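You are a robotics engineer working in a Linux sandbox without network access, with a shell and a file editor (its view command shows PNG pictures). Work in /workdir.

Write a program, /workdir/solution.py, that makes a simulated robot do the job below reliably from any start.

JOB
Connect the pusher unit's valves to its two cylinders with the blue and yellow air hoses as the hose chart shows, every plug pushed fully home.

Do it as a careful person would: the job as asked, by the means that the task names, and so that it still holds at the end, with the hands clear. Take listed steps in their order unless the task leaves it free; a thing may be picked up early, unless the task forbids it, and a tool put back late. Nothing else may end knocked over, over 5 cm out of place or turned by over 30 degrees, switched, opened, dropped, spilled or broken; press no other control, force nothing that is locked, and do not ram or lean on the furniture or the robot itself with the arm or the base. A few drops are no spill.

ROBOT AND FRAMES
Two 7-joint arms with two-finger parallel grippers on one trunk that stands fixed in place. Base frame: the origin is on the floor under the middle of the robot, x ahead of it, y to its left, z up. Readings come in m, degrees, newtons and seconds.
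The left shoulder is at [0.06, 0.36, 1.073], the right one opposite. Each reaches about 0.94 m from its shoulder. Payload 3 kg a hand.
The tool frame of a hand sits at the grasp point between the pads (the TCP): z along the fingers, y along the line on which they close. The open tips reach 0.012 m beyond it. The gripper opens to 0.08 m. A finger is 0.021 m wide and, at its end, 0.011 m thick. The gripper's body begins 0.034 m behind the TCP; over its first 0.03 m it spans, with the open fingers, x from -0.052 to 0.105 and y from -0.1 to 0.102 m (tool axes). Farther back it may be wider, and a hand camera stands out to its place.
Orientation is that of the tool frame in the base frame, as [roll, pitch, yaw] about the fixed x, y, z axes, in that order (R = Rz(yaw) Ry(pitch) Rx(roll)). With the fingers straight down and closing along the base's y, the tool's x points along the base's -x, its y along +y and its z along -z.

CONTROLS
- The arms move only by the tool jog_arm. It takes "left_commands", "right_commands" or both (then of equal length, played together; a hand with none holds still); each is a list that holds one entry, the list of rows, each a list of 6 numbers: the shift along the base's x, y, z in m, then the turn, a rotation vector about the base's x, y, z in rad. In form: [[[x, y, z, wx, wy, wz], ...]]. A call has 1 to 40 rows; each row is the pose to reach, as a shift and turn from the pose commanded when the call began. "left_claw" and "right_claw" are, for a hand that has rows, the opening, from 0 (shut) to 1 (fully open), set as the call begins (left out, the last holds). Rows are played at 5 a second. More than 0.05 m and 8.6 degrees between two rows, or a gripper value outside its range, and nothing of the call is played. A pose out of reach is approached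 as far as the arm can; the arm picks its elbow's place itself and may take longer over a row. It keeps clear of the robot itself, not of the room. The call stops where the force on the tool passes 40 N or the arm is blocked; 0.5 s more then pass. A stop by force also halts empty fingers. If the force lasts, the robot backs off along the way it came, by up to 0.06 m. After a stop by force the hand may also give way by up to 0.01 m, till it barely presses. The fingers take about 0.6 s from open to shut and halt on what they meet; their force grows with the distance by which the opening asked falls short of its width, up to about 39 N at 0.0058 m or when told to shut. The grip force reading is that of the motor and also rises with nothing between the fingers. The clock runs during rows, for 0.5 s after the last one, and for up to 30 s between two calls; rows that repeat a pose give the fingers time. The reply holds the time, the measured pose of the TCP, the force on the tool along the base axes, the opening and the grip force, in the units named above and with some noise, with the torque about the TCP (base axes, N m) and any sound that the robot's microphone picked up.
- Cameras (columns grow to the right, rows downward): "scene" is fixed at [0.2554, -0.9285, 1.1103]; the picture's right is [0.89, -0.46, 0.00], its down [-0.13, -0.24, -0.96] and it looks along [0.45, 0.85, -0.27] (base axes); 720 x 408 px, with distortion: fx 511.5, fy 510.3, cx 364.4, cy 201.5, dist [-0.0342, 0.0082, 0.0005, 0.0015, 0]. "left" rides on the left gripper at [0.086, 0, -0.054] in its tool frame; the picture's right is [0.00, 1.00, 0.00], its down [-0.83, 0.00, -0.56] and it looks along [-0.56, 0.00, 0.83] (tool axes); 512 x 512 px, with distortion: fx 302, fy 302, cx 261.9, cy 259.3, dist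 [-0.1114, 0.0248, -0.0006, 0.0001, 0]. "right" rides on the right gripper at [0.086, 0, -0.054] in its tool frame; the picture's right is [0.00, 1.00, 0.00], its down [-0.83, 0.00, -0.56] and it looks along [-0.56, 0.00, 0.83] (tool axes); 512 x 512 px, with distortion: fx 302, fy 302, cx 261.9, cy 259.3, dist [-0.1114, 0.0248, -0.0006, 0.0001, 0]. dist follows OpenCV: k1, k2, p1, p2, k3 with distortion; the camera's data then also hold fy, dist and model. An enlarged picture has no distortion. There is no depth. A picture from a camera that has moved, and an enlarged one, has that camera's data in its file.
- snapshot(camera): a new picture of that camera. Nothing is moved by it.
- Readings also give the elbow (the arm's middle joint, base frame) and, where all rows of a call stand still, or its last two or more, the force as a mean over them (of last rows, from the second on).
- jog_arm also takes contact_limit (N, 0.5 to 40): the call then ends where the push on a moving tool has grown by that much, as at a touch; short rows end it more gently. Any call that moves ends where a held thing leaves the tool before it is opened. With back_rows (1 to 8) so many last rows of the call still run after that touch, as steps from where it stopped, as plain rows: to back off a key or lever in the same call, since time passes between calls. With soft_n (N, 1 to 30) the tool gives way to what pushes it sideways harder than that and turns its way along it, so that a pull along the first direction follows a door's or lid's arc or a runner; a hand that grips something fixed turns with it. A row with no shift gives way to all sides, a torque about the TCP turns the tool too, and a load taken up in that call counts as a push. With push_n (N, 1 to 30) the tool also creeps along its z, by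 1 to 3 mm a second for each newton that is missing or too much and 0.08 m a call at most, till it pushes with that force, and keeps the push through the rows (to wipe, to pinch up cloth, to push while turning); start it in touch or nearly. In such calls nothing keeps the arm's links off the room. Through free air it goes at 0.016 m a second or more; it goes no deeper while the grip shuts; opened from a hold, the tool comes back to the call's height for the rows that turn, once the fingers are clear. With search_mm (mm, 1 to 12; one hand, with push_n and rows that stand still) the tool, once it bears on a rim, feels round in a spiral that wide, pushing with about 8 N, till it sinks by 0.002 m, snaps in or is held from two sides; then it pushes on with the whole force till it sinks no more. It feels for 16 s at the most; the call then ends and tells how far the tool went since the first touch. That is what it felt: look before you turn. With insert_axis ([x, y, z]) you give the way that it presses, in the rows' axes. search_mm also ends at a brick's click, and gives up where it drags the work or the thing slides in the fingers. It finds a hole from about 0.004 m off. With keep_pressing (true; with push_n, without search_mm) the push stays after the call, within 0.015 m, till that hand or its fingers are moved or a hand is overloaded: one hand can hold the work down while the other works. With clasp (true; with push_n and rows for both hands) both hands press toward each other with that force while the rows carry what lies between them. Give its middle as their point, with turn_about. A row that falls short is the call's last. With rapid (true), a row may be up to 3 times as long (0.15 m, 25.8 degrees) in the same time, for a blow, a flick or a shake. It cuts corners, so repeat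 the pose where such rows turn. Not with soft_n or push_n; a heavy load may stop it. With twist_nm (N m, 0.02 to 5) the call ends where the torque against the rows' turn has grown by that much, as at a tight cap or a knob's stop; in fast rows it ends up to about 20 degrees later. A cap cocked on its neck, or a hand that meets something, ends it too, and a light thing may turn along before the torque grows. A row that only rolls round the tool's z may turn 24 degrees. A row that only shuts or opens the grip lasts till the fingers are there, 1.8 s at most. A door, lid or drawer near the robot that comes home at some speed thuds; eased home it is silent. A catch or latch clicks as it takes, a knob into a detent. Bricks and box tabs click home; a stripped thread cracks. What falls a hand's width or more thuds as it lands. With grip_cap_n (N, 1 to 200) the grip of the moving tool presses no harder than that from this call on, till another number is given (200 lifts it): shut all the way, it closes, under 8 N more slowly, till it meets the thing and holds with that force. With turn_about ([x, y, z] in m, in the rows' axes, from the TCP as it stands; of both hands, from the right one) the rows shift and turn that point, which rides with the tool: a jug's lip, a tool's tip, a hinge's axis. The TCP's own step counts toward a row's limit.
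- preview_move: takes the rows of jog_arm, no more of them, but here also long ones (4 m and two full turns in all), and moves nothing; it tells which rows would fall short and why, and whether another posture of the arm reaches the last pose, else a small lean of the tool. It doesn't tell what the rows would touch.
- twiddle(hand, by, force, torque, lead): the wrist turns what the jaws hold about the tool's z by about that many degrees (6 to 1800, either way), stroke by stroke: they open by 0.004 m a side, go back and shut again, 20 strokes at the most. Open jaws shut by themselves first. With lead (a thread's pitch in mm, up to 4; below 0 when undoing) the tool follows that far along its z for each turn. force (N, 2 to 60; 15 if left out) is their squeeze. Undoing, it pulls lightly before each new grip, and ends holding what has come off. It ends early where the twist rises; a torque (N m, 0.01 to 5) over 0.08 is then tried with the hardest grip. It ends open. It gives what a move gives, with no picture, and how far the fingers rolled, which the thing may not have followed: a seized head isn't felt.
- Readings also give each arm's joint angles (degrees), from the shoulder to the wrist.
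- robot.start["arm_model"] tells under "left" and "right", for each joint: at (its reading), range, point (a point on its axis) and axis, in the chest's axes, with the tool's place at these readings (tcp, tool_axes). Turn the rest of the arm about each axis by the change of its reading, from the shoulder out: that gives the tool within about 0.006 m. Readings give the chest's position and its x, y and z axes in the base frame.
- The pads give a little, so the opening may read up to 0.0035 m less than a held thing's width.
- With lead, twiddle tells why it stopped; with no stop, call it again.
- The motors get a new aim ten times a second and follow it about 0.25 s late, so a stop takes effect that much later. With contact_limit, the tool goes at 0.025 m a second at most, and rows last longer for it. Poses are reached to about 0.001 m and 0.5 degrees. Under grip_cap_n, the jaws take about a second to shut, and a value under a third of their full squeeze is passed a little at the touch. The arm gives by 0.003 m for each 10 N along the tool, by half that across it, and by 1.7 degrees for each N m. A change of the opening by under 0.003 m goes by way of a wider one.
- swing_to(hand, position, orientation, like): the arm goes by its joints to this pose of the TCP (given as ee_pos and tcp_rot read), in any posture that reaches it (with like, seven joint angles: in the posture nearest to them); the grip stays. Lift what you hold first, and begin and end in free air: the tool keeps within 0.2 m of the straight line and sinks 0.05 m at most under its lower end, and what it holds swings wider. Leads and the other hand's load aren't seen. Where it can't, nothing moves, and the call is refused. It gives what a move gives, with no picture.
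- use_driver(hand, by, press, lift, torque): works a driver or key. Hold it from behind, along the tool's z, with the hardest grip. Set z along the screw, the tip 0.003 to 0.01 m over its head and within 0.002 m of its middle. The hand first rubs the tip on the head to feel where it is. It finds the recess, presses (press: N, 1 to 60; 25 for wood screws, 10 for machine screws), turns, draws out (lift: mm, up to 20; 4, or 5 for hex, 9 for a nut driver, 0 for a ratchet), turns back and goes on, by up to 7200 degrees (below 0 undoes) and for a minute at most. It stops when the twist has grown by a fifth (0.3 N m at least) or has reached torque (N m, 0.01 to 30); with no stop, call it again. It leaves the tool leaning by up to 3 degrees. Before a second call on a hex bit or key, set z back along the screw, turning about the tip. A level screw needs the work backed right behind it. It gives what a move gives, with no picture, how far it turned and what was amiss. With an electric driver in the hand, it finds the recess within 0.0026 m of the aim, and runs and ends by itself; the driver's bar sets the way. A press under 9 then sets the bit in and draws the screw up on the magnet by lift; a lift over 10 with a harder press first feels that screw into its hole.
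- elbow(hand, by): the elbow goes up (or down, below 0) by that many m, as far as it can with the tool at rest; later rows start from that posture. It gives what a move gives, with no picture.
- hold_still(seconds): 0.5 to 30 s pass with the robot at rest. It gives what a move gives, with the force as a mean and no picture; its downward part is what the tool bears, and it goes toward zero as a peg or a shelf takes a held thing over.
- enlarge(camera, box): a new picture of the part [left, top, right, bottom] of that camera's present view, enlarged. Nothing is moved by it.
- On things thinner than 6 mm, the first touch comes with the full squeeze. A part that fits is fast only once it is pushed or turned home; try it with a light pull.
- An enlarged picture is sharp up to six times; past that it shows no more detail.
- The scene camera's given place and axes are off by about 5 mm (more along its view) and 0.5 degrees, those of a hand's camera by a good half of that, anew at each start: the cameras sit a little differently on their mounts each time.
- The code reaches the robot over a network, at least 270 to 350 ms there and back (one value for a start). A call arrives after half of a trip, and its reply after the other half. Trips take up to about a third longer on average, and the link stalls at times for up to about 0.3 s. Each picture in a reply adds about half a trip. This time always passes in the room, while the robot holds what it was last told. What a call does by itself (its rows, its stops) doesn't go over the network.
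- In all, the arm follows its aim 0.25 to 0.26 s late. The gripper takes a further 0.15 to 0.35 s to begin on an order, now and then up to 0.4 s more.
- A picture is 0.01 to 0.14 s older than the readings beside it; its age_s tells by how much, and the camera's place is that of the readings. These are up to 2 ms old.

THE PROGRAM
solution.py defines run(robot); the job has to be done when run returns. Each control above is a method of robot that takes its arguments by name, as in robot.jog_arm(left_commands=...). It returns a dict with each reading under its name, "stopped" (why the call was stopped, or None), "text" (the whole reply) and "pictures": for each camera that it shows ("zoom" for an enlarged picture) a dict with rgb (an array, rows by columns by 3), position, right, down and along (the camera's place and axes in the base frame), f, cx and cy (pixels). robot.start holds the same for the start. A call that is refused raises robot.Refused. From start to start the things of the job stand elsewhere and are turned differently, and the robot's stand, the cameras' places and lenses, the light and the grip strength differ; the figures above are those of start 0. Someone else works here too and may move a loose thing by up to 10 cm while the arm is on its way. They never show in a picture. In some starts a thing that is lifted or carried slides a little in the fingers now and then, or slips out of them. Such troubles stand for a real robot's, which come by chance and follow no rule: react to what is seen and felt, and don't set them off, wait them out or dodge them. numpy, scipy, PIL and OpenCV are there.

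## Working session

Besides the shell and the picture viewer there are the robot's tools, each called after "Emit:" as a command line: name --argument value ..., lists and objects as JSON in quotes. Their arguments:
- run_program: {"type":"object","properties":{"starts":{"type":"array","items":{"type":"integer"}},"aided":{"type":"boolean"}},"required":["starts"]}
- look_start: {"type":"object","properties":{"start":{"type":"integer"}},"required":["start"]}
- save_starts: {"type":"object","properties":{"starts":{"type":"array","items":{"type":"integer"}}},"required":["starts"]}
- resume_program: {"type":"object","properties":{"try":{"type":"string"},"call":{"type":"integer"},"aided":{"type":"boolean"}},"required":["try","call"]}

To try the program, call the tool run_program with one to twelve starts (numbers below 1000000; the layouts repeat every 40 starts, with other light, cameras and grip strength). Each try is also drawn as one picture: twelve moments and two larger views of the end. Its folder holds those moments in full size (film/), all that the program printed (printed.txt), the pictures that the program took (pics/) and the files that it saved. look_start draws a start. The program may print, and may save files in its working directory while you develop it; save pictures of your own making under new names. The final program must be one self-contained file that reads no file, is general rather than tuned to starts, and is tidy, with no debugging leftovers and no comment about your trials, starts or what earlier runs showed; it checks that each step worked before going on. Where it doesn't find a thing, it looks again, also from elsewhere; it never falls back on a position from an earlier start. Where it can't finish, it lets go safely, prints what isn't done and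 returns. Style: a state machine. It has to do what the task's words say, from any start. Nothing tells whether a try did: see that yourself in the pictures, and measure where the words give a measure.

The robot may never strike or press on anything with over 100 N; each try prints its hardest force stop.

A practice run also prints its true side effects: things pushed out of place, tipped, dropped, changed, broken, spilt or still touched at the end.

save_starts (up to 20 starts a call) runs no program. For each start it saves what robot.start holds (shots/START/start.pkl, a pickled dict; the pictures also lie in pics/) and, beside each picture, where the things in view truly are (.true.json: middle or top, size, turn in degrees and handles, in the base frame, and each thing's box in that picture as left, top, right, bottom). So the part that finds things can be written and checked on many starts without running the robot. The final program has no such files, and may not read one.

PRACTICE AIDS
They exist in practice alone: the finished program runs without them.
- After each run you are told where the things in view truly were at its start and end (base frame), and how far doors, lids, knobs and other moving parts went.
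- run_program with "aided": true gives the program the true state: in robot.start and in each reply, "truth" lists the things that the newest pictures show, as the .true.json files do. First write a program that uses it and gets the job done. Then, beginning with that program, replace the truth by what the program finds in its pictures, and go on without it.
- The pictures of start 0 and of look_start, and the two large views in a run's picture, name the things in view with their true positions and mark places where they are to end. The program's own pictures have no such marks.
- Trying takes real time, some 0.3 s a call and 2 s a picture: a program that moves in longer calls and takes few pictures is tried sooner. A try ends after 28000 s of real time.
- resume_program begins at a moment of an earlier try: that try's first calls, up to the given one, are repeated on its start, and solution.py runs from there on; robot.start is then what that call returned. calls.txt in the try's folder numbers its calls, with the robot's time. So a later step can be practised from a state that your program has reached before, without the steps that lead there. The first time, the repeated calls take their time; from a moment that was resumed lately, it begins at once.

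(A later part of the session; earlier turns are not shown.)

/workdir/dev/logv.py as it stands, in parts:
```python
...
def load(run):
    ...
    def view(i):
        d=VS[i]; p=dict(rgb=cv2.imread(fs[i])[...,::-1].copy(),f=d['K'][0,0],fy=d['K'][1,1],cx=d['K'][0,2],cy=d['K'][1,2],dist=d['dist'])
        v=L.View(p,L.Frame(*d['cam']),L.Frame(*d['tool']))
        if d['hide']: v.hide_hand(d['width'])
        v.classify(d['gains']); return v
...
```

View /workdir/dev/m.png

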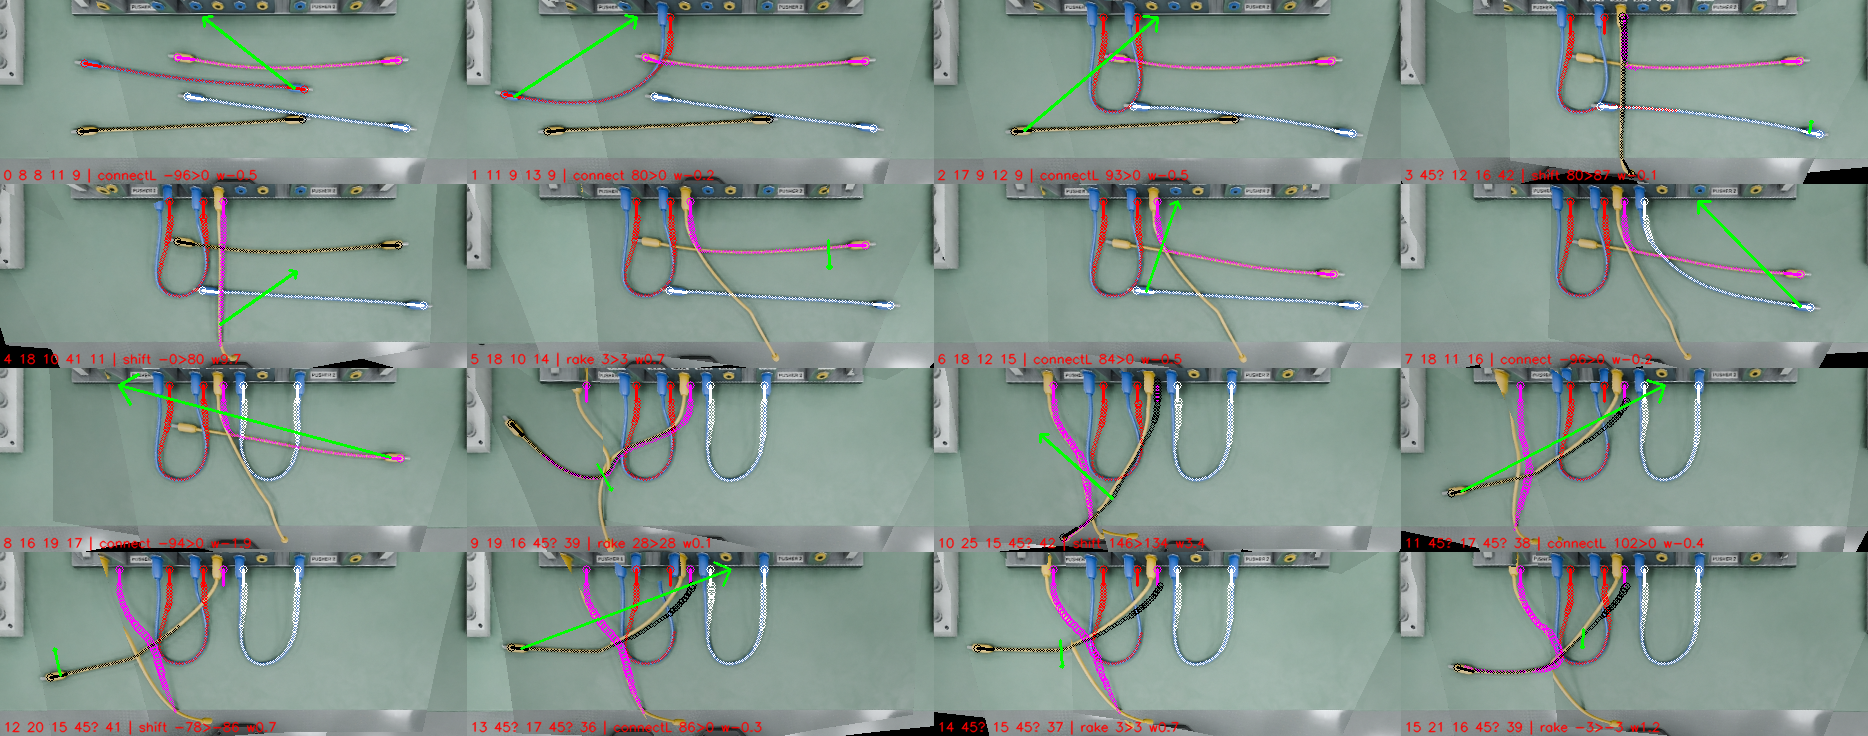

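```bash
cd /workdir; awk '/step connect 1 \(None, None\) 2 \[-0.204/{f=1} f{print} /step rake 1/{if(f) exit}' runs/038_start93/log.txt | grep -v -E "^   view|right_claw': 1.0" | cut -c1-250 | head -80
```

```text
   step connect 1 (None, None) 2 [-0.204, 0.258, -0.02, 92.778, 20.0] [-0.204, 0.258, -0.02, 92.778, 20.0] 1B -0.46 cpu 0.0
approach (call 79)
   play 80 13 -> [-0.2042, 0.2575, 0.11] [92.8, 20.0] at [-0.2019, 0.258, 0.1131] [92.8, 19.8] w 0.0223 F [-0.6, 0.6, 0.1] {'right_claw': 0.27499999999999997} t 228.6  
   play 81 7 -> [-0.2042, 0.2575, 0.0299] [92.8, 20.0] at [-0.2042, 0.2571, 0.0283] [92.7, 20.3] w 0.0223 F [-0.1, 0.2, 0.1] {} t 230.8  
   fit: d [-0.8, 1.1, 0.0] tip [-0.8, 1.3, 0.0] dh 0.5 dp 0.0 q 0.72
   play 83 6 -> [-0.2051, 0.2567, -0.0031] [93.3, 20.0] at [-0.2069, 0.2568, -0.0046] [93.2, 20.3] w 0.0223 F [0.8, 0.3, -0.8] {'contact_limit': 6} t 233.9  
   play 84 3 -> [-0.2051, 0.2567, -0.0031] [93.3, 20.0] at [-0.2045, 0.2571, -0.0031] [93.2, 19.8] w 0.0223 F [0.0, 0.5, 0.1] {'contact_limit': 6} t 235.3  
   play 85 3 -> [-0.2051, 0.2567, -0.0031] [93.3, 20.0] at [-0.205, 0.2565, -0.0029] [93.2, 19.8] w 0.0223 F [-0.4, 0.2, 0.2] {'contact_limit': 6} t 236.7  
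descend (call 85)
   play 86 12 -> [-0.2051, 0.2567, -0.0198] [93.3, 20.0] at [-0.205, 0.2568, -0.0182] [93.2, 20.1] w 0.0223 F [0.0, -0.5, 0.2] {'contact_limit': 4} t 239.9  
   play 87 4 -> [-0.2051, 0.2567, -0.0198] [93.3, 20.0] at [-0.206, 0.256, -0.0201] [93.6, 20.3] w 0.0223 F [0.1, -0.1, 0.2] {'contact_limit': 4} t 241.5  
grip (call 87)
   play 88 4 -> [-0.206, 0.256, -0.0201] [93.6, 20.3] at [-0.2059, 0.2565, -0.0199] [93.7, 20.0] w 0.0124 F [0.2, -0.2, -0.1] {'right_claw': 0.0} t 243.6  
lift (call 88)
   play 89 27 -> [-0.17, 0.22, 0.36] [93.7, 20.0] at [-0.1702, 0.2214, 0.3599] [93.7, 20.0] w 0.0124 F [-0.4, 0.5, -0.4] {'contact_limit': 8} t 260.0  
lay_out (call 89)
   play 90 20 -> [-0.1268, 0.1788, 0.36] [-49.8, -4.6] at [-0.1262, 0.1777, 0.3597] [-49.4, -4.4] w 0.0125 F [-0.5, 0.5, -0.8] {} t 264.8  
   play 91 9 -> [-0.145, 0.228, 0.32] [-84.0, -20.0] at [-0.1456, 0.2268, 0.3199] [-84.4, -20.1] w 0.0125 F [-1.1, -0.1, -0.3] {} t 267.4  
   play 92 34 -> [-0.1454, 0.2274, 0.2995] [-84.2, -20.1] at [-0.1447, 0.2283, 0.2991] [-84.3, -20.2] w 0.0124 F [0.3, -0.3, -1.3] {} t 275.0  
   play 93 34 -> [-0.1451, 0.2279, 0.2792] [-84.0, -20.0] at [-0.1444, 0.2275, 0.2793] [-84.3, -20.2] w 0.0124 F [-0.1, -0.7, 0.2] {} t 282.6  
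   play 94 7 -> [-0.145, 0.228, 0.275] [-84.0, -20.0] at [-0.1455, 0.2284, 0.2753] [-83.8, -19.6] w 0.0124 F [-0.3, 0.1, -0.2] {} t 284.8  
   play 95 33 -> [-0.145, -0.027, 0.04] [-48.0, 20.0] at [-0.1449, -0.0259, 0.0399] [-48.0, 19.8] w 0.0124 F [-0.7, -0.8, 0.4] {} t 292.2  
carry (call 95)
   play 96 8 -> [-0.073, 0.018, 0.035] [0.0, 20.0] at [-0.0731, 0.0161, 0.0359] [0.0, 20.1] w 0.0124 F [0.4, -0.2, 0.3] {'contact_limit': 10} t 296.6  
inspect (call 96)
   play 97 5 -> [-0.046, 0.018, 0.0201] [0.0, 20.0] at [-0.0461, 0.0189, 0.0196] [-0.0, 20.0] w 0.0124 F [-0.1, -0.5, -0.3] {'contact_limit': 8} t 298.9  
   held: d [-0.0, 0.2, -0.1] tip [-0.0, 0.2, -0.4] dp -1.5 q 0.73
line_up (call 98)
   play 99 4 -> [-0.0402, 0.0178, 0.0077] [0.0, 21.5] at [-0.0401, 0.0175, 0.008] [0.0, 21.6] w 0.0124 F [-1.0, -0.2, 0.3] {'contact_limit': 5} t 302.5  
push (call 99)
   play 100 27 -> [-0.0092, 0.0178, 0.0077] [0.0, 21.5] at [-0.0219, 0.0185, 0.0078] [-0.0, 21.1] w 0.0124 F [-1.3, 0.8, -0.8] {'contact_limit': 17} t 307.6 stopped in row 21 (right hand): the force on the tool changed by as much as was asked; the co
test_hold (call 100)
   play 101 19 -> [-0.0359, 0.0185, 0.0078] [-0.0, 21.1] at [-0.0219, 0.0185, 0.0078] [-0.0, 21.2] w 0.0124 F [0.4, -0.7, 0.0] {'contact_limit': 5} t 309.2 stopped in row 4 (right hand): the force on the tool changed by as much as was asked; the comm
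release (call 101)
   play 102 4 -> [-0.0219, 0.0185, 0.0078] [-0.0, 21.2] at [-0.0222, 0.0185, 0.0068] [-0.1, 21.3] w 0.0215 F [1.0, -0.5, 0.0] {'right_claw': 0.27499999999999997} t 310.8  
   play 103 8 -> [-0.0222, 0.0185, 0.11] [-0.1, 21.3] at [-0.0211, 0.0191, 0.1098] [0.0, 21.3] w 0.0215 F [1.1, 0.0, -0.5] {} t 313.2  
survey (call 103)
   hoses [(0, ('1A', 'pusher 1 OUT'), 17, False, True), (0, (None, None), 11, False, True), (1, ('1B', None), 40, False, False), (1, (None, None), 12, False, True)] cpu 8.7
survey (call 111)
   hoses [(0, ('pusher 1 OUT', '1A'), 45, True, True), (0, (None, None), 11, False, True), (1, ('1B', None), 15, False, True), (1, (None, None), 41, False, False)] cpu 11.9
plan (call 119)
   step shift 0 (None, None) 32 [-0.207, -0.315, -0.02, 80.437, 20.0] [-0.188, -0.319, -0.02, 87.205, 20.0] None -0.09 cpu 2.4
approach (call 119)
   play 120 14 -> [-0.2074, -0.3145, 0.11] [80.4, 20.0] at [-0.2056, -0.3155, 0.1128] [80.6, 19.8] w 0.022 F [-0.1, 0.6, -0.4] {'right_claw': 0.27499999999999997} t 359.4  
   play 121 7 -> [-0.2074, -0.3145, 0.0299] [80.4, 20.0] at [-0.2088, -0.3139, 0.0288] [80.3, 19.8] w 0.022 F [0.0, -0.2, 0.7] {} t 361.6  
   play 123 6 -> [-0.2074, -0.3145, -0.0031] [80.4, 20.0] at [-0.2074, -0.3141, -0.0036] [80.3, 20.3] w 0.022 F [0.1, 0.0, -0.5] {'contact_limit': 6} t 364.6  
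descend (call 123)
   play 124 12 -> [-0.2074, -0.3145, -0.0198] [80.4, 20.0] at [-0.2077, -0.3141, -0.0197] [80.3, 19.9] w 0.022 F [-0.8, 0.1, 0.3] {'contact_limit': 4} t 367.8  
grip (call 124)
   play 125 4 -> [-0.2077, -0.3141, -0.0197] [80.3, 19.9] at [-0.2077, -0.3141, -0.0197] [80.3, 19.8] w 0.0124 F [-0.1, 0.1, -0.4] {'right_claw': 0.0} t 369.9  
shift (call 125)
   play 126 4 -> [-0.1881, -0.3186, 0.0] [87.2, 20.0] at [-0.1878, -0.3188, -0.0004] [87.3, 20.2] w 0.0124 F [0.0, 0.5, -0.8] {'contact_limit': 10} t 372.3  
set_down (call 126)
   play 127 7 -> [-0.1878, -0.3188, -0.0186] [87.3, 20.2] at [-0.1867, -0.3187, -0.0181] [87.3, 20.0] w 0.0124 F [0.8, -0.3, 0.1] {'contact_limit': 4} t 374.5  
release (call 127)
   play 128 4 -> [-0.1867, -0.3187, -0.0181] [87.3, 20.0] at [-0.1867, -0.3187, -0.018] [87.3, 20.0] w 0.0217 F [0.8, 0.8, -0.2] {'right_claw': 0.27499999999999997} t 376.1  
   play 129 10 -> [-0.1867, -0.3187, 0.11] [87.3, 20.0] at [-0.188, -0.3187, 0.1091] [87.2, 20.2] w 0.0217 F [-0.7, -0.1, 0.5] {} t 378.9  
survey (call 129)
   hoses [(0, ('pusher 1 OUT', '1A'), 19, False, True), (0, (None, None), 10, False, True), (1, ('1B', None), 39, False, False), (1, (None, None), 12, False, True)] cpu 12.4
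survey (call 137)
   hoses [(0, ('pusher 1 OUT', '1A'), 18, False, True), (0, (None, None), 9, False, True), (1, ('1B', None), 40, False, False), (1, (None, None), 10, False, True)] cpu 11.0
plan (call 145)
   step shift 1 ('1B', None) 19 [-0.223, 0.023, -0.02, -0.5, 0.0] [-0.127, -0.114, -0.023, 80.222, 0.0] None 9.71 cpu 1.8
approach (call 145)
   play 146 8 -> [-0.2226, 0.0233, 0.11] [-0.5, 0.0] at [-0.2236, 0.0249, 0.11] [-0.7, 0.0] w 0.0218 F [0.0, -0.1, 0.1] {'right_claw': 0.27499999999999997} t 426.8  
   play 147 7 -> [-0.2226, 0.0233, 0.0298] [-0.5, 0.0] at [-0.2231, 0.0217, 0.0302] [-0.7, 0.0] w 0.0218 F [0.3, 0.6, -0.2] {} t 429.1  
   play 149 6 -> [-0.2226, 0.0233, -0.0032] [-0.5, 0.0] at [-0.2233, 0.0233, -0.0039] [-0.2, 0.0] w 0.0218 F [0.0, -0.3, -0.2] {'contact_limit': 6} t 432.1  
   play 150 3 -> [-0.2226, 0.0233, -0.0032] [-0.5, 0.0] at [-0.2229, 0.0234, -0.0038] [-0.6, 0.2] w 0.0218 F [0.4, 0.3, -0.8] {'contact_limit': 6} t 433.5  
   play 151 3 -> [-0.2226, 0.0233, -0.0032] [-0.5, 0.0] at [-0.2225, 0.0243, -0.0027] [-0.6, 0.2] w 0.0218 F [0.2, -0.4, 0.5] {'contact_limit': 6} t 434.9  
descend (call 151)
   play 152 12 -> [-0.2226, 0.0233, -0.0198] [-0.5, 0.0] at [-0.2223, 0.0222, -0.0201] [-0.6, -0.3] w 0.0218 F [-0.3, -0.8, 0.9] {'contact_limit': 4} t 438.1  
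grip (call 152)
   play 153 4 -> [-0.2223, 0.0222, -0.0201] [-0.6, -0.3] at [-0.2222, 0.0222, -0.02] [-0.6, -0.3] w 0.0043 F [0.2, 0.0, -0.5] {'right_claw': 0.0125} t 439.9  
shift (call 153)
   play 154 14 -> [-0.1267, -0.1135, 0.0] [80.2, 0.0] at [-0.1273, -0.1131, -0.0011] [80.3, 0.3] w 0.0043 F [-2.6, -0.3, -0.3] {'contact_limit': 10} t 448.1  
set_down (call 154)
   play 155 8 -> [-0.1273, -0.1131, -0.0215] [80.3, 0.3] at [-0.1268, -0.1132, -0.0207] [80.3, 0.2] w 0.0043 F [0.1, -0.3, -0.5] {'contact_limit': 4} t 450.5  
release (call 155)
   play 156 4 -> [-0.1268, -0.1132, -0.0207] [80.3, 0.2] at [-0.1268, -0.1133, -0.0206] [80.3, 0.2] w 0.0221 F [0.1, -0.6, 1.3] {'right_claw': 0.27499999999999997} t 452.1  
   play 157 10 -> [-0.1268, -0.1133, 0.11] [80.3, 0.2] at [-0.1267, -0.1134, 0.111] [80.3, 0.3] w 0.0221 F [0.3, 0.5, 0.0] {} t 455.0  
```

```bash
cd /workdir; cat dev/tails.py; python3 dev/tails.py runs/035_* runs/036_* runs/038_* 2>&1 | tail -50
```

```text
# usage: tails.py RUNS : where the tails ended after laying
import sys,re,glob,numpy as np; sys.path.insert(0,'/workdir/dev')
import lib as L, pickle
D=[]
for run in sys.argv[1:]:
    LOG,VS=pickle.load(open(run+'/log.pkl','rb')); txt=open(run+'/log.txt').read()
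    blocks=txt.split('\nplan (')[1:]; blocks=[b for b in blocks if '   step ' in b]; k=-1; pend=None
    for e in LOG:
        if e[0]=='step':
            k+=1; pend=None
            if e[1].endswith('L') and 'lay_out' in blocks[k] and 'take_back' not in blocks[k]:
                m=re.findall(r'-> \[(-?[\d.]+), (-?[\d.]+), 0.04\]',blocks[k]); 
                if m: pend=(e[6],float(m[0][0])-(0.015 if '020_' in run else 0.028 if '021_' in run else 0.025),re.findall(r'held:.*dp (\S+)',blocks[k])+[np.round(e[4][[0,1,3]],2).tolist()])
        if e[0]=='survey' and pend:
            for h in e[2]:
                P=h['plugs']
                if P[0]['port']==pend[0] and P[1] and not P[1]['port']:
                    p=L.Plug(**P[1]); g=p.along(-0.018); s=np.sign(L.PORTS[pend[0]][0]); m=L.laid(pend[0],pend[1])
                    D.append((pend[1],g[0]-pend[1],s*(g[1]-L.PORTS[pend[0]][0]),s*p.heading))
                    print(run[-11:],pend[0],'lane %.2f x %.3f dx %.3f dy %.3f z %.3f head %.0f (model %.0f)'%(pend[1],g[0],g[0]-pend[1],s*(g[1]-L.PORTS[pend[0]][0]),g[2]-L.TABLE,s*p.heading,s*L.plug_grip(m,32)[3]),'pitch',pend[2]) if '-q' not in sys.argv else 0
            pend=None
D=np.array(D); print(len(D),'mean',D.mean(0).round(3),'std',D.std(0).round(3))
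036_start81 2A lane -0.16 x -0.158 dx 0.002 dy 0.279 z 0.006 head 86 (model 78) pitch ['4.3', [-0.14, -0.28, -92.27]]
036_start81 1B lane -0.14 x -0.137 dx 0.003 dy 0.278 z 0.006 head 76 (model 72) pitch ['-1.5', [-0.14, -0.29, -89.79]]
036_start81 2B lane -0.15 x -0.142 dx 0.008 dy 0.281 z 0.004 head 80 (model 75) pitch ['0.6', [-0.2, 0.27, 106.8]]
038_start82 2A lane -0.19 x -0.195 dx -0.005 dy 0.268 z 0.006 head 90 (model 91) pitch ['-1.5', [-0.14, -0.09, -95.26]]
038_start82 1B lane -0.17 x -0.175 dx -0.005 dy 0.276 z 0.008 head 90 (model 82) pitch ['-1.9', [-0.18, -0.19, -93.91]]
038_start82 1A lane -0.16 x -0.152 dx 0.008 dy 0.281 z 0.006 head 84 (model 78) pitch ['-1.1', [-0.18, -0.29, -99.21]]
038_start82 2B lane -0.15 x -0.141 dx 0.009 dy 0.283 z 0.006 head 79 (model 75) pitch ['-2.1', [-0.11, -0.37, -90.58]]
038_start83 2B lane -0.18 x -0.187 dx -0.007 dy 0.270 z 0.005 head 88 (model 86) pitch ['-1.5', [-0.11, 0.21, 94.06]]
038_start83 2A lane -0.20 x -0.206 dx -0.006 dy 0.263 z 0.005 head 99 (model 95) pitch ['-1.5', [-0.18, -0.25, -88.83]]
038_start83 1B lane -0.17 x -0.176 dx -0.006 dy 0.278 z 0.004 head 92 (model 82) pitch ['0.0', [-0.1, -0.31, -101.09]]
038_start83 1A lane -0.16 x -0.148 dx 0.012 dy 0.279 z 0.005 head 81 (model 78) pitch ['-1.1', [-0.15, -0.26, -98.19]]
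038_start84 2B lane -0.19 x -0.187 dx 0.003 dy 0.278 z 0.007 head 96 (model 91) pitch ['0.4', [-0.13, 0.25, 86.96]]
038_start84 1B lane -0.17 x -0.157 dx 0.013 dy 0.286 z 0.004 head 85 (model 82) pitch ['2.5', [-0.19, 0.2, 109.85]]
038_start84 1A lane -0.16 x -0.157 dx 0.003 dy 0.279 z 0.005 head 83 (model 78) pitch ['-2.1', [-0.21, 0.07, 105.35]]
038_start84 2A lane -0.18 x -0.183 dx -0.003 dy 0.268 z 0.006 head 93 (model 86) pitch ['-1.1', [-0.18, -0.24, -110.13]]
038_start86 1A lane -0.16 x -0.161 dx -0.001 dy 0.284 z 0.005 head 89 (model 78) pitch ['3.9', [-0.18, 0.28, 81.13]]
038_start86 2A lane -0.19 x -0.190 dx 0.000 dy 0.270 z 0.006 head 96 (model 91) pitch ['-2.1', [-0.17, -0.26, -88.46]]
038_start86 2B lane -0.15 x -0.146 dx 0.004 dy 0.284 z 0.005 head 82 (model 75) pitch ['-3.6', [-0.11, -0.27, -93.21]]
038_start86 1B lane -0.17 x -0.172 dx -0.002 dy 0.273 z 0.006 head 87 (model 82) pitch ['-1.5', [-0.18, 0.2, 97.74]]
038_start87 2A lane -0.19 x -0.174 dx 0.016 dy 0.279 z 0.005 head 88 (model 91) pitch ['-1.7', [-0.22, -0.12, -88.76]]
038_start87 2B lane -0.15 x -0.150 dx 0.000 dy 0.276 z 0.005 head 76 (model 75) pitch ['2.5', [-0.12, 0.22, 89.72]]
038_start87 1B lane -0.17 x -0.157 dx 0.013 dy 0.283 z 0.003 head 86 (model 82) pitch ['-0.9', [-0.17, 0.19, 92.13]]
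038_start87 1A lane -0.16 x -0.165 dx -0.005 dy 0.276 z 0.003 head 88 (model 78) pitch ['-0.6', [-0.15, -0.26, -95.62]]
038_start88 2A lane -0.17 x -0.195 dx -0.025 dy 0.276 z 0.008 head 96 (model 82) pitch ['-1.5', [-0.17, -0.25, -98.03]]
038_start88 1A lane -0.16 x -0.167 dx -0.007 dy 0.280 z 0.007 head 89 (model 78) pitch ['-0.6', [-0.21, -0.16, -91.36]]
038_start88 2B lane -0.15 x -0.139 dx 0.011 dy 0.280 z 0.007 head 77 (model 75) pitch ['-2.5', [-0.13, -0.28, -100.96]]
038_start88 1B lane -0.17 x -0.186 dx -0.016 dy 0.268 z 0.008 head 93 (model 82) pitch ['0.4', [-0.13, 0.2, 56.96]]
038_start89 2B lane -0.16 x -0.131 dx 0.029 dy 0.285 z 0.006 head 74 (model 78) pitch ['-1.5', [-0.16, -0.26, -102.52]]
038_start89 1B lane -0.17 x -0.161 dx 0.009 dy 0.285 z 0.005 head 87 (model 82) pitch ['-2.2', [-0.2, -0.05, -115.47]]
038_start89 1A lane -0.16 x -0.155 dx 0.005 dy 0.283 z 0.005 head 86 (model 78) pitch ['-2.4', [-0.2, -0.32, -98.96]]
038_start89 2A lane -0.18 x -0.181 dx -0.001 dy 0.270 z 0.005 head 90 (model 86) pitch ['4.0', [-0.18, 0.21, 105.57]]
038_start90 1A lane -0.16 x -0.161 dx -0.001 dy 0.278 z 0.004 head 90 (model 78) pitch ['1.1', [-0.19, 0.24, 95.76]]
038_start90 1B lane -0.17 x -0.165 dx 0.005 dy 0.280 z 0.006 head 83 (model 82) pitch ['0.4', [-0.15, -0.3, -77.4]]
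038_start90 2A lane -0.16 x -0.155 dx 0.005 dy 0.281 z 0.006 head 80 (model 78) pitch ['-2.4', [-0.2, 0.09, 90.12]]
038_start90 2B lane -0.15 x -0.148 dx 0.002 dy 0.277 z 0.006 head 84 (model 75) pitch ['0.4', [-0.16, -0.18, -83.78]]
038_start91 2B lane -0.15 x -0.148 dx 0.002 dy 0.282 z 0.006 head 83 (model 75) pitch ['-0.6', [-0.22, 0.08, 119.01]]
038_start91 1B lane -0.20 x -0.190 dx 0.010 dy 0.276 z 0.006 head 94 (model 95) pitch ['-1.5', [-0.2, 0.18, 119.53]]
038_start91 1A lane -0.16 x -0.158 dx 0.002 dy 0.277 z 0.005 head 83 (model 78) pitch ['-2.5', [-0.18, -0.19, -91.39]]
038_start91 2A lane -0.17 x -0.172 dx -0.002 dy 0.271 z 0.005 head 86 (model 82) pitch ['0.4', [-0.13, 0.26, 102.96]]
038_start92 2A lane -0.16 x -0.158 dx 0.002 dy 0.278 z 0.005 head 85 (model 78) pitch ['-3.6', [-0.11, 0.12, 88.98]]
038_start92 2B lane -0.15 x -0.138 dx 0.012 dy 0.286 z 0.005 head 78 (model 75) pitch ['-2.1', [-0.11, 0.33, 64.18]]
038_start92 1A lane -0.16 x -0.150 dx 0.010 dy 0.286 z 0.005 head 82 (model 78) pitch ['-0.6', [-0.21, -0.1, -98.58]]
038_start92 1B lane -0.17 x -0.164 dx 0.006 dy 0.276 z 0.005 head 83 (model 82) pitch ['-0.9', [-0.19, 0.31, 92.49]]
038_start93 1A lane -0.16 x -0.143 dx 0.017 dy 0.282 z 0.006 head 80 (model 78) pitch ['-0.6', [-0.13, -0.11, -95.84]]
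038_start93 2A lane -0.20 x -0.190 dx 0.010 dy 0.280 z 0.005 head 95 (model 95) pitch ['0.0', [-0.16, 0.04, 83.98]]
038_start95 2B lane -0.15 x -0.144 dx 0.006 dy 0.283 z 0.005 head 80 (model 75) pitch ['-3.5', [-0.12, -0.17, -127.63]]
038_start95 1A lane -0.16 x -0.154 dx 0.006 dy 0.282 z 0.006 head 82 (model 78) pitch ['-2.4', [-0.19, 0.27, 88.11]]
038_start95 1B lane -0.17 x -0.179 dx -0.009 dy 0.275 z 0.006 head 87 (model 82) pitch ['-1.9', [-0.2, 0.21, 102.65]]
038_start95 2A lane -0.18 x -0.182 dx -0.002 dy 0.269 z 0.006 head 92 (model 86) pitch ['0.5', [-0.14, -0.3, -105.21]]
142 mean [-1.6600e-01  2.0000e-03  2.7800e-01  8.6029e+01] std [0.015 0.009 0.006 5.318]
```

```bash
cd /workdir; cat > dev/t29.py <<'E'
import sys; sys.path.insert(0,'/workdir/dev')
from logv import *
run=sys.argv[1]; LOG,view,fs=load(run)
S=[e for e in LOG if e[0]=='survey']
ims=[]
for k in map(int,sys.argv[2:]):
    e=S[k]; V=[view(i) for i in range(e[1]-4,e[1])]; V.sort(key=lambda v:v.camera.p[1])
    ims.append(np.hstack([v.rgb[:400,:,::-1] for v in V]))
cv2.imwrite('/workdir/dev/m.png',np.vstack(ims))
E
python3 dev/t29.py runs/038_start93 3 7; cat dev/t19.py; ls runs/038_start93/film
```

```text
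# usage: t19.py RUN:STEP ... : what the planner does now at that step of a run
import os; os.environ['OMP_NUM_THREADS']='1'
import sys; sys.path.insert(0,'/workdir/dev')
from logv import *
for spec in sys.argv[1:]:
    run,n=spec.split(':'); LOG,view,fs=load('runs/'+run); k=0
    for e in LOG:
        if e[0]=='survey': last=e
        if e[0]=='step':
            if k==int(n): break
            k+=1
    V=[view(i) for i in range(last[1]-4,last[1])]; H=hoses(last[2])
    for h in H: h.burdens=[(a,j,c) for j,o in enumerate(H) if o is not h for a,c in L.crossings(V,h,o)]
    uy=float(open('runs/'+run+'/log.txt').read().split('unit [')[1].split(',')[1])
    B=L.Bench(V,np.array([0.06-0.7955,-0.36-uy,0.2975]),L.filled_ports(V)); P=L.Planner(B,H,[],[],np.random.default_rng(0)); s=P.choose()
    print(spec,'was',e[1],e[2],np.round(e[4][:2],2),'now',s.kind,[i for i,h in enumerate(H) if h is s.hose],s.port,s.grip[:2].round(2),s.goal[:2].round(2),'%.2f'%s.worth)
    print('   burdens',[[(a,j,round(float(c),2)) for a,j,c in h.burdens] for h in H]); print('   conn',[([i for i,h in enumerate(H) if h is c.hose][0],c.node,c.port,round(float(c.worth),2)) for c in P.connections()])
00_0s.png
01_61s.png
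02_185s.png
03_309s.png
04_510s.png
05_1026s.png
06_1272s.png
07_1747s.png
08_2167s.png
09_2678s.png
10_3674s.png
11_3870s.png
```

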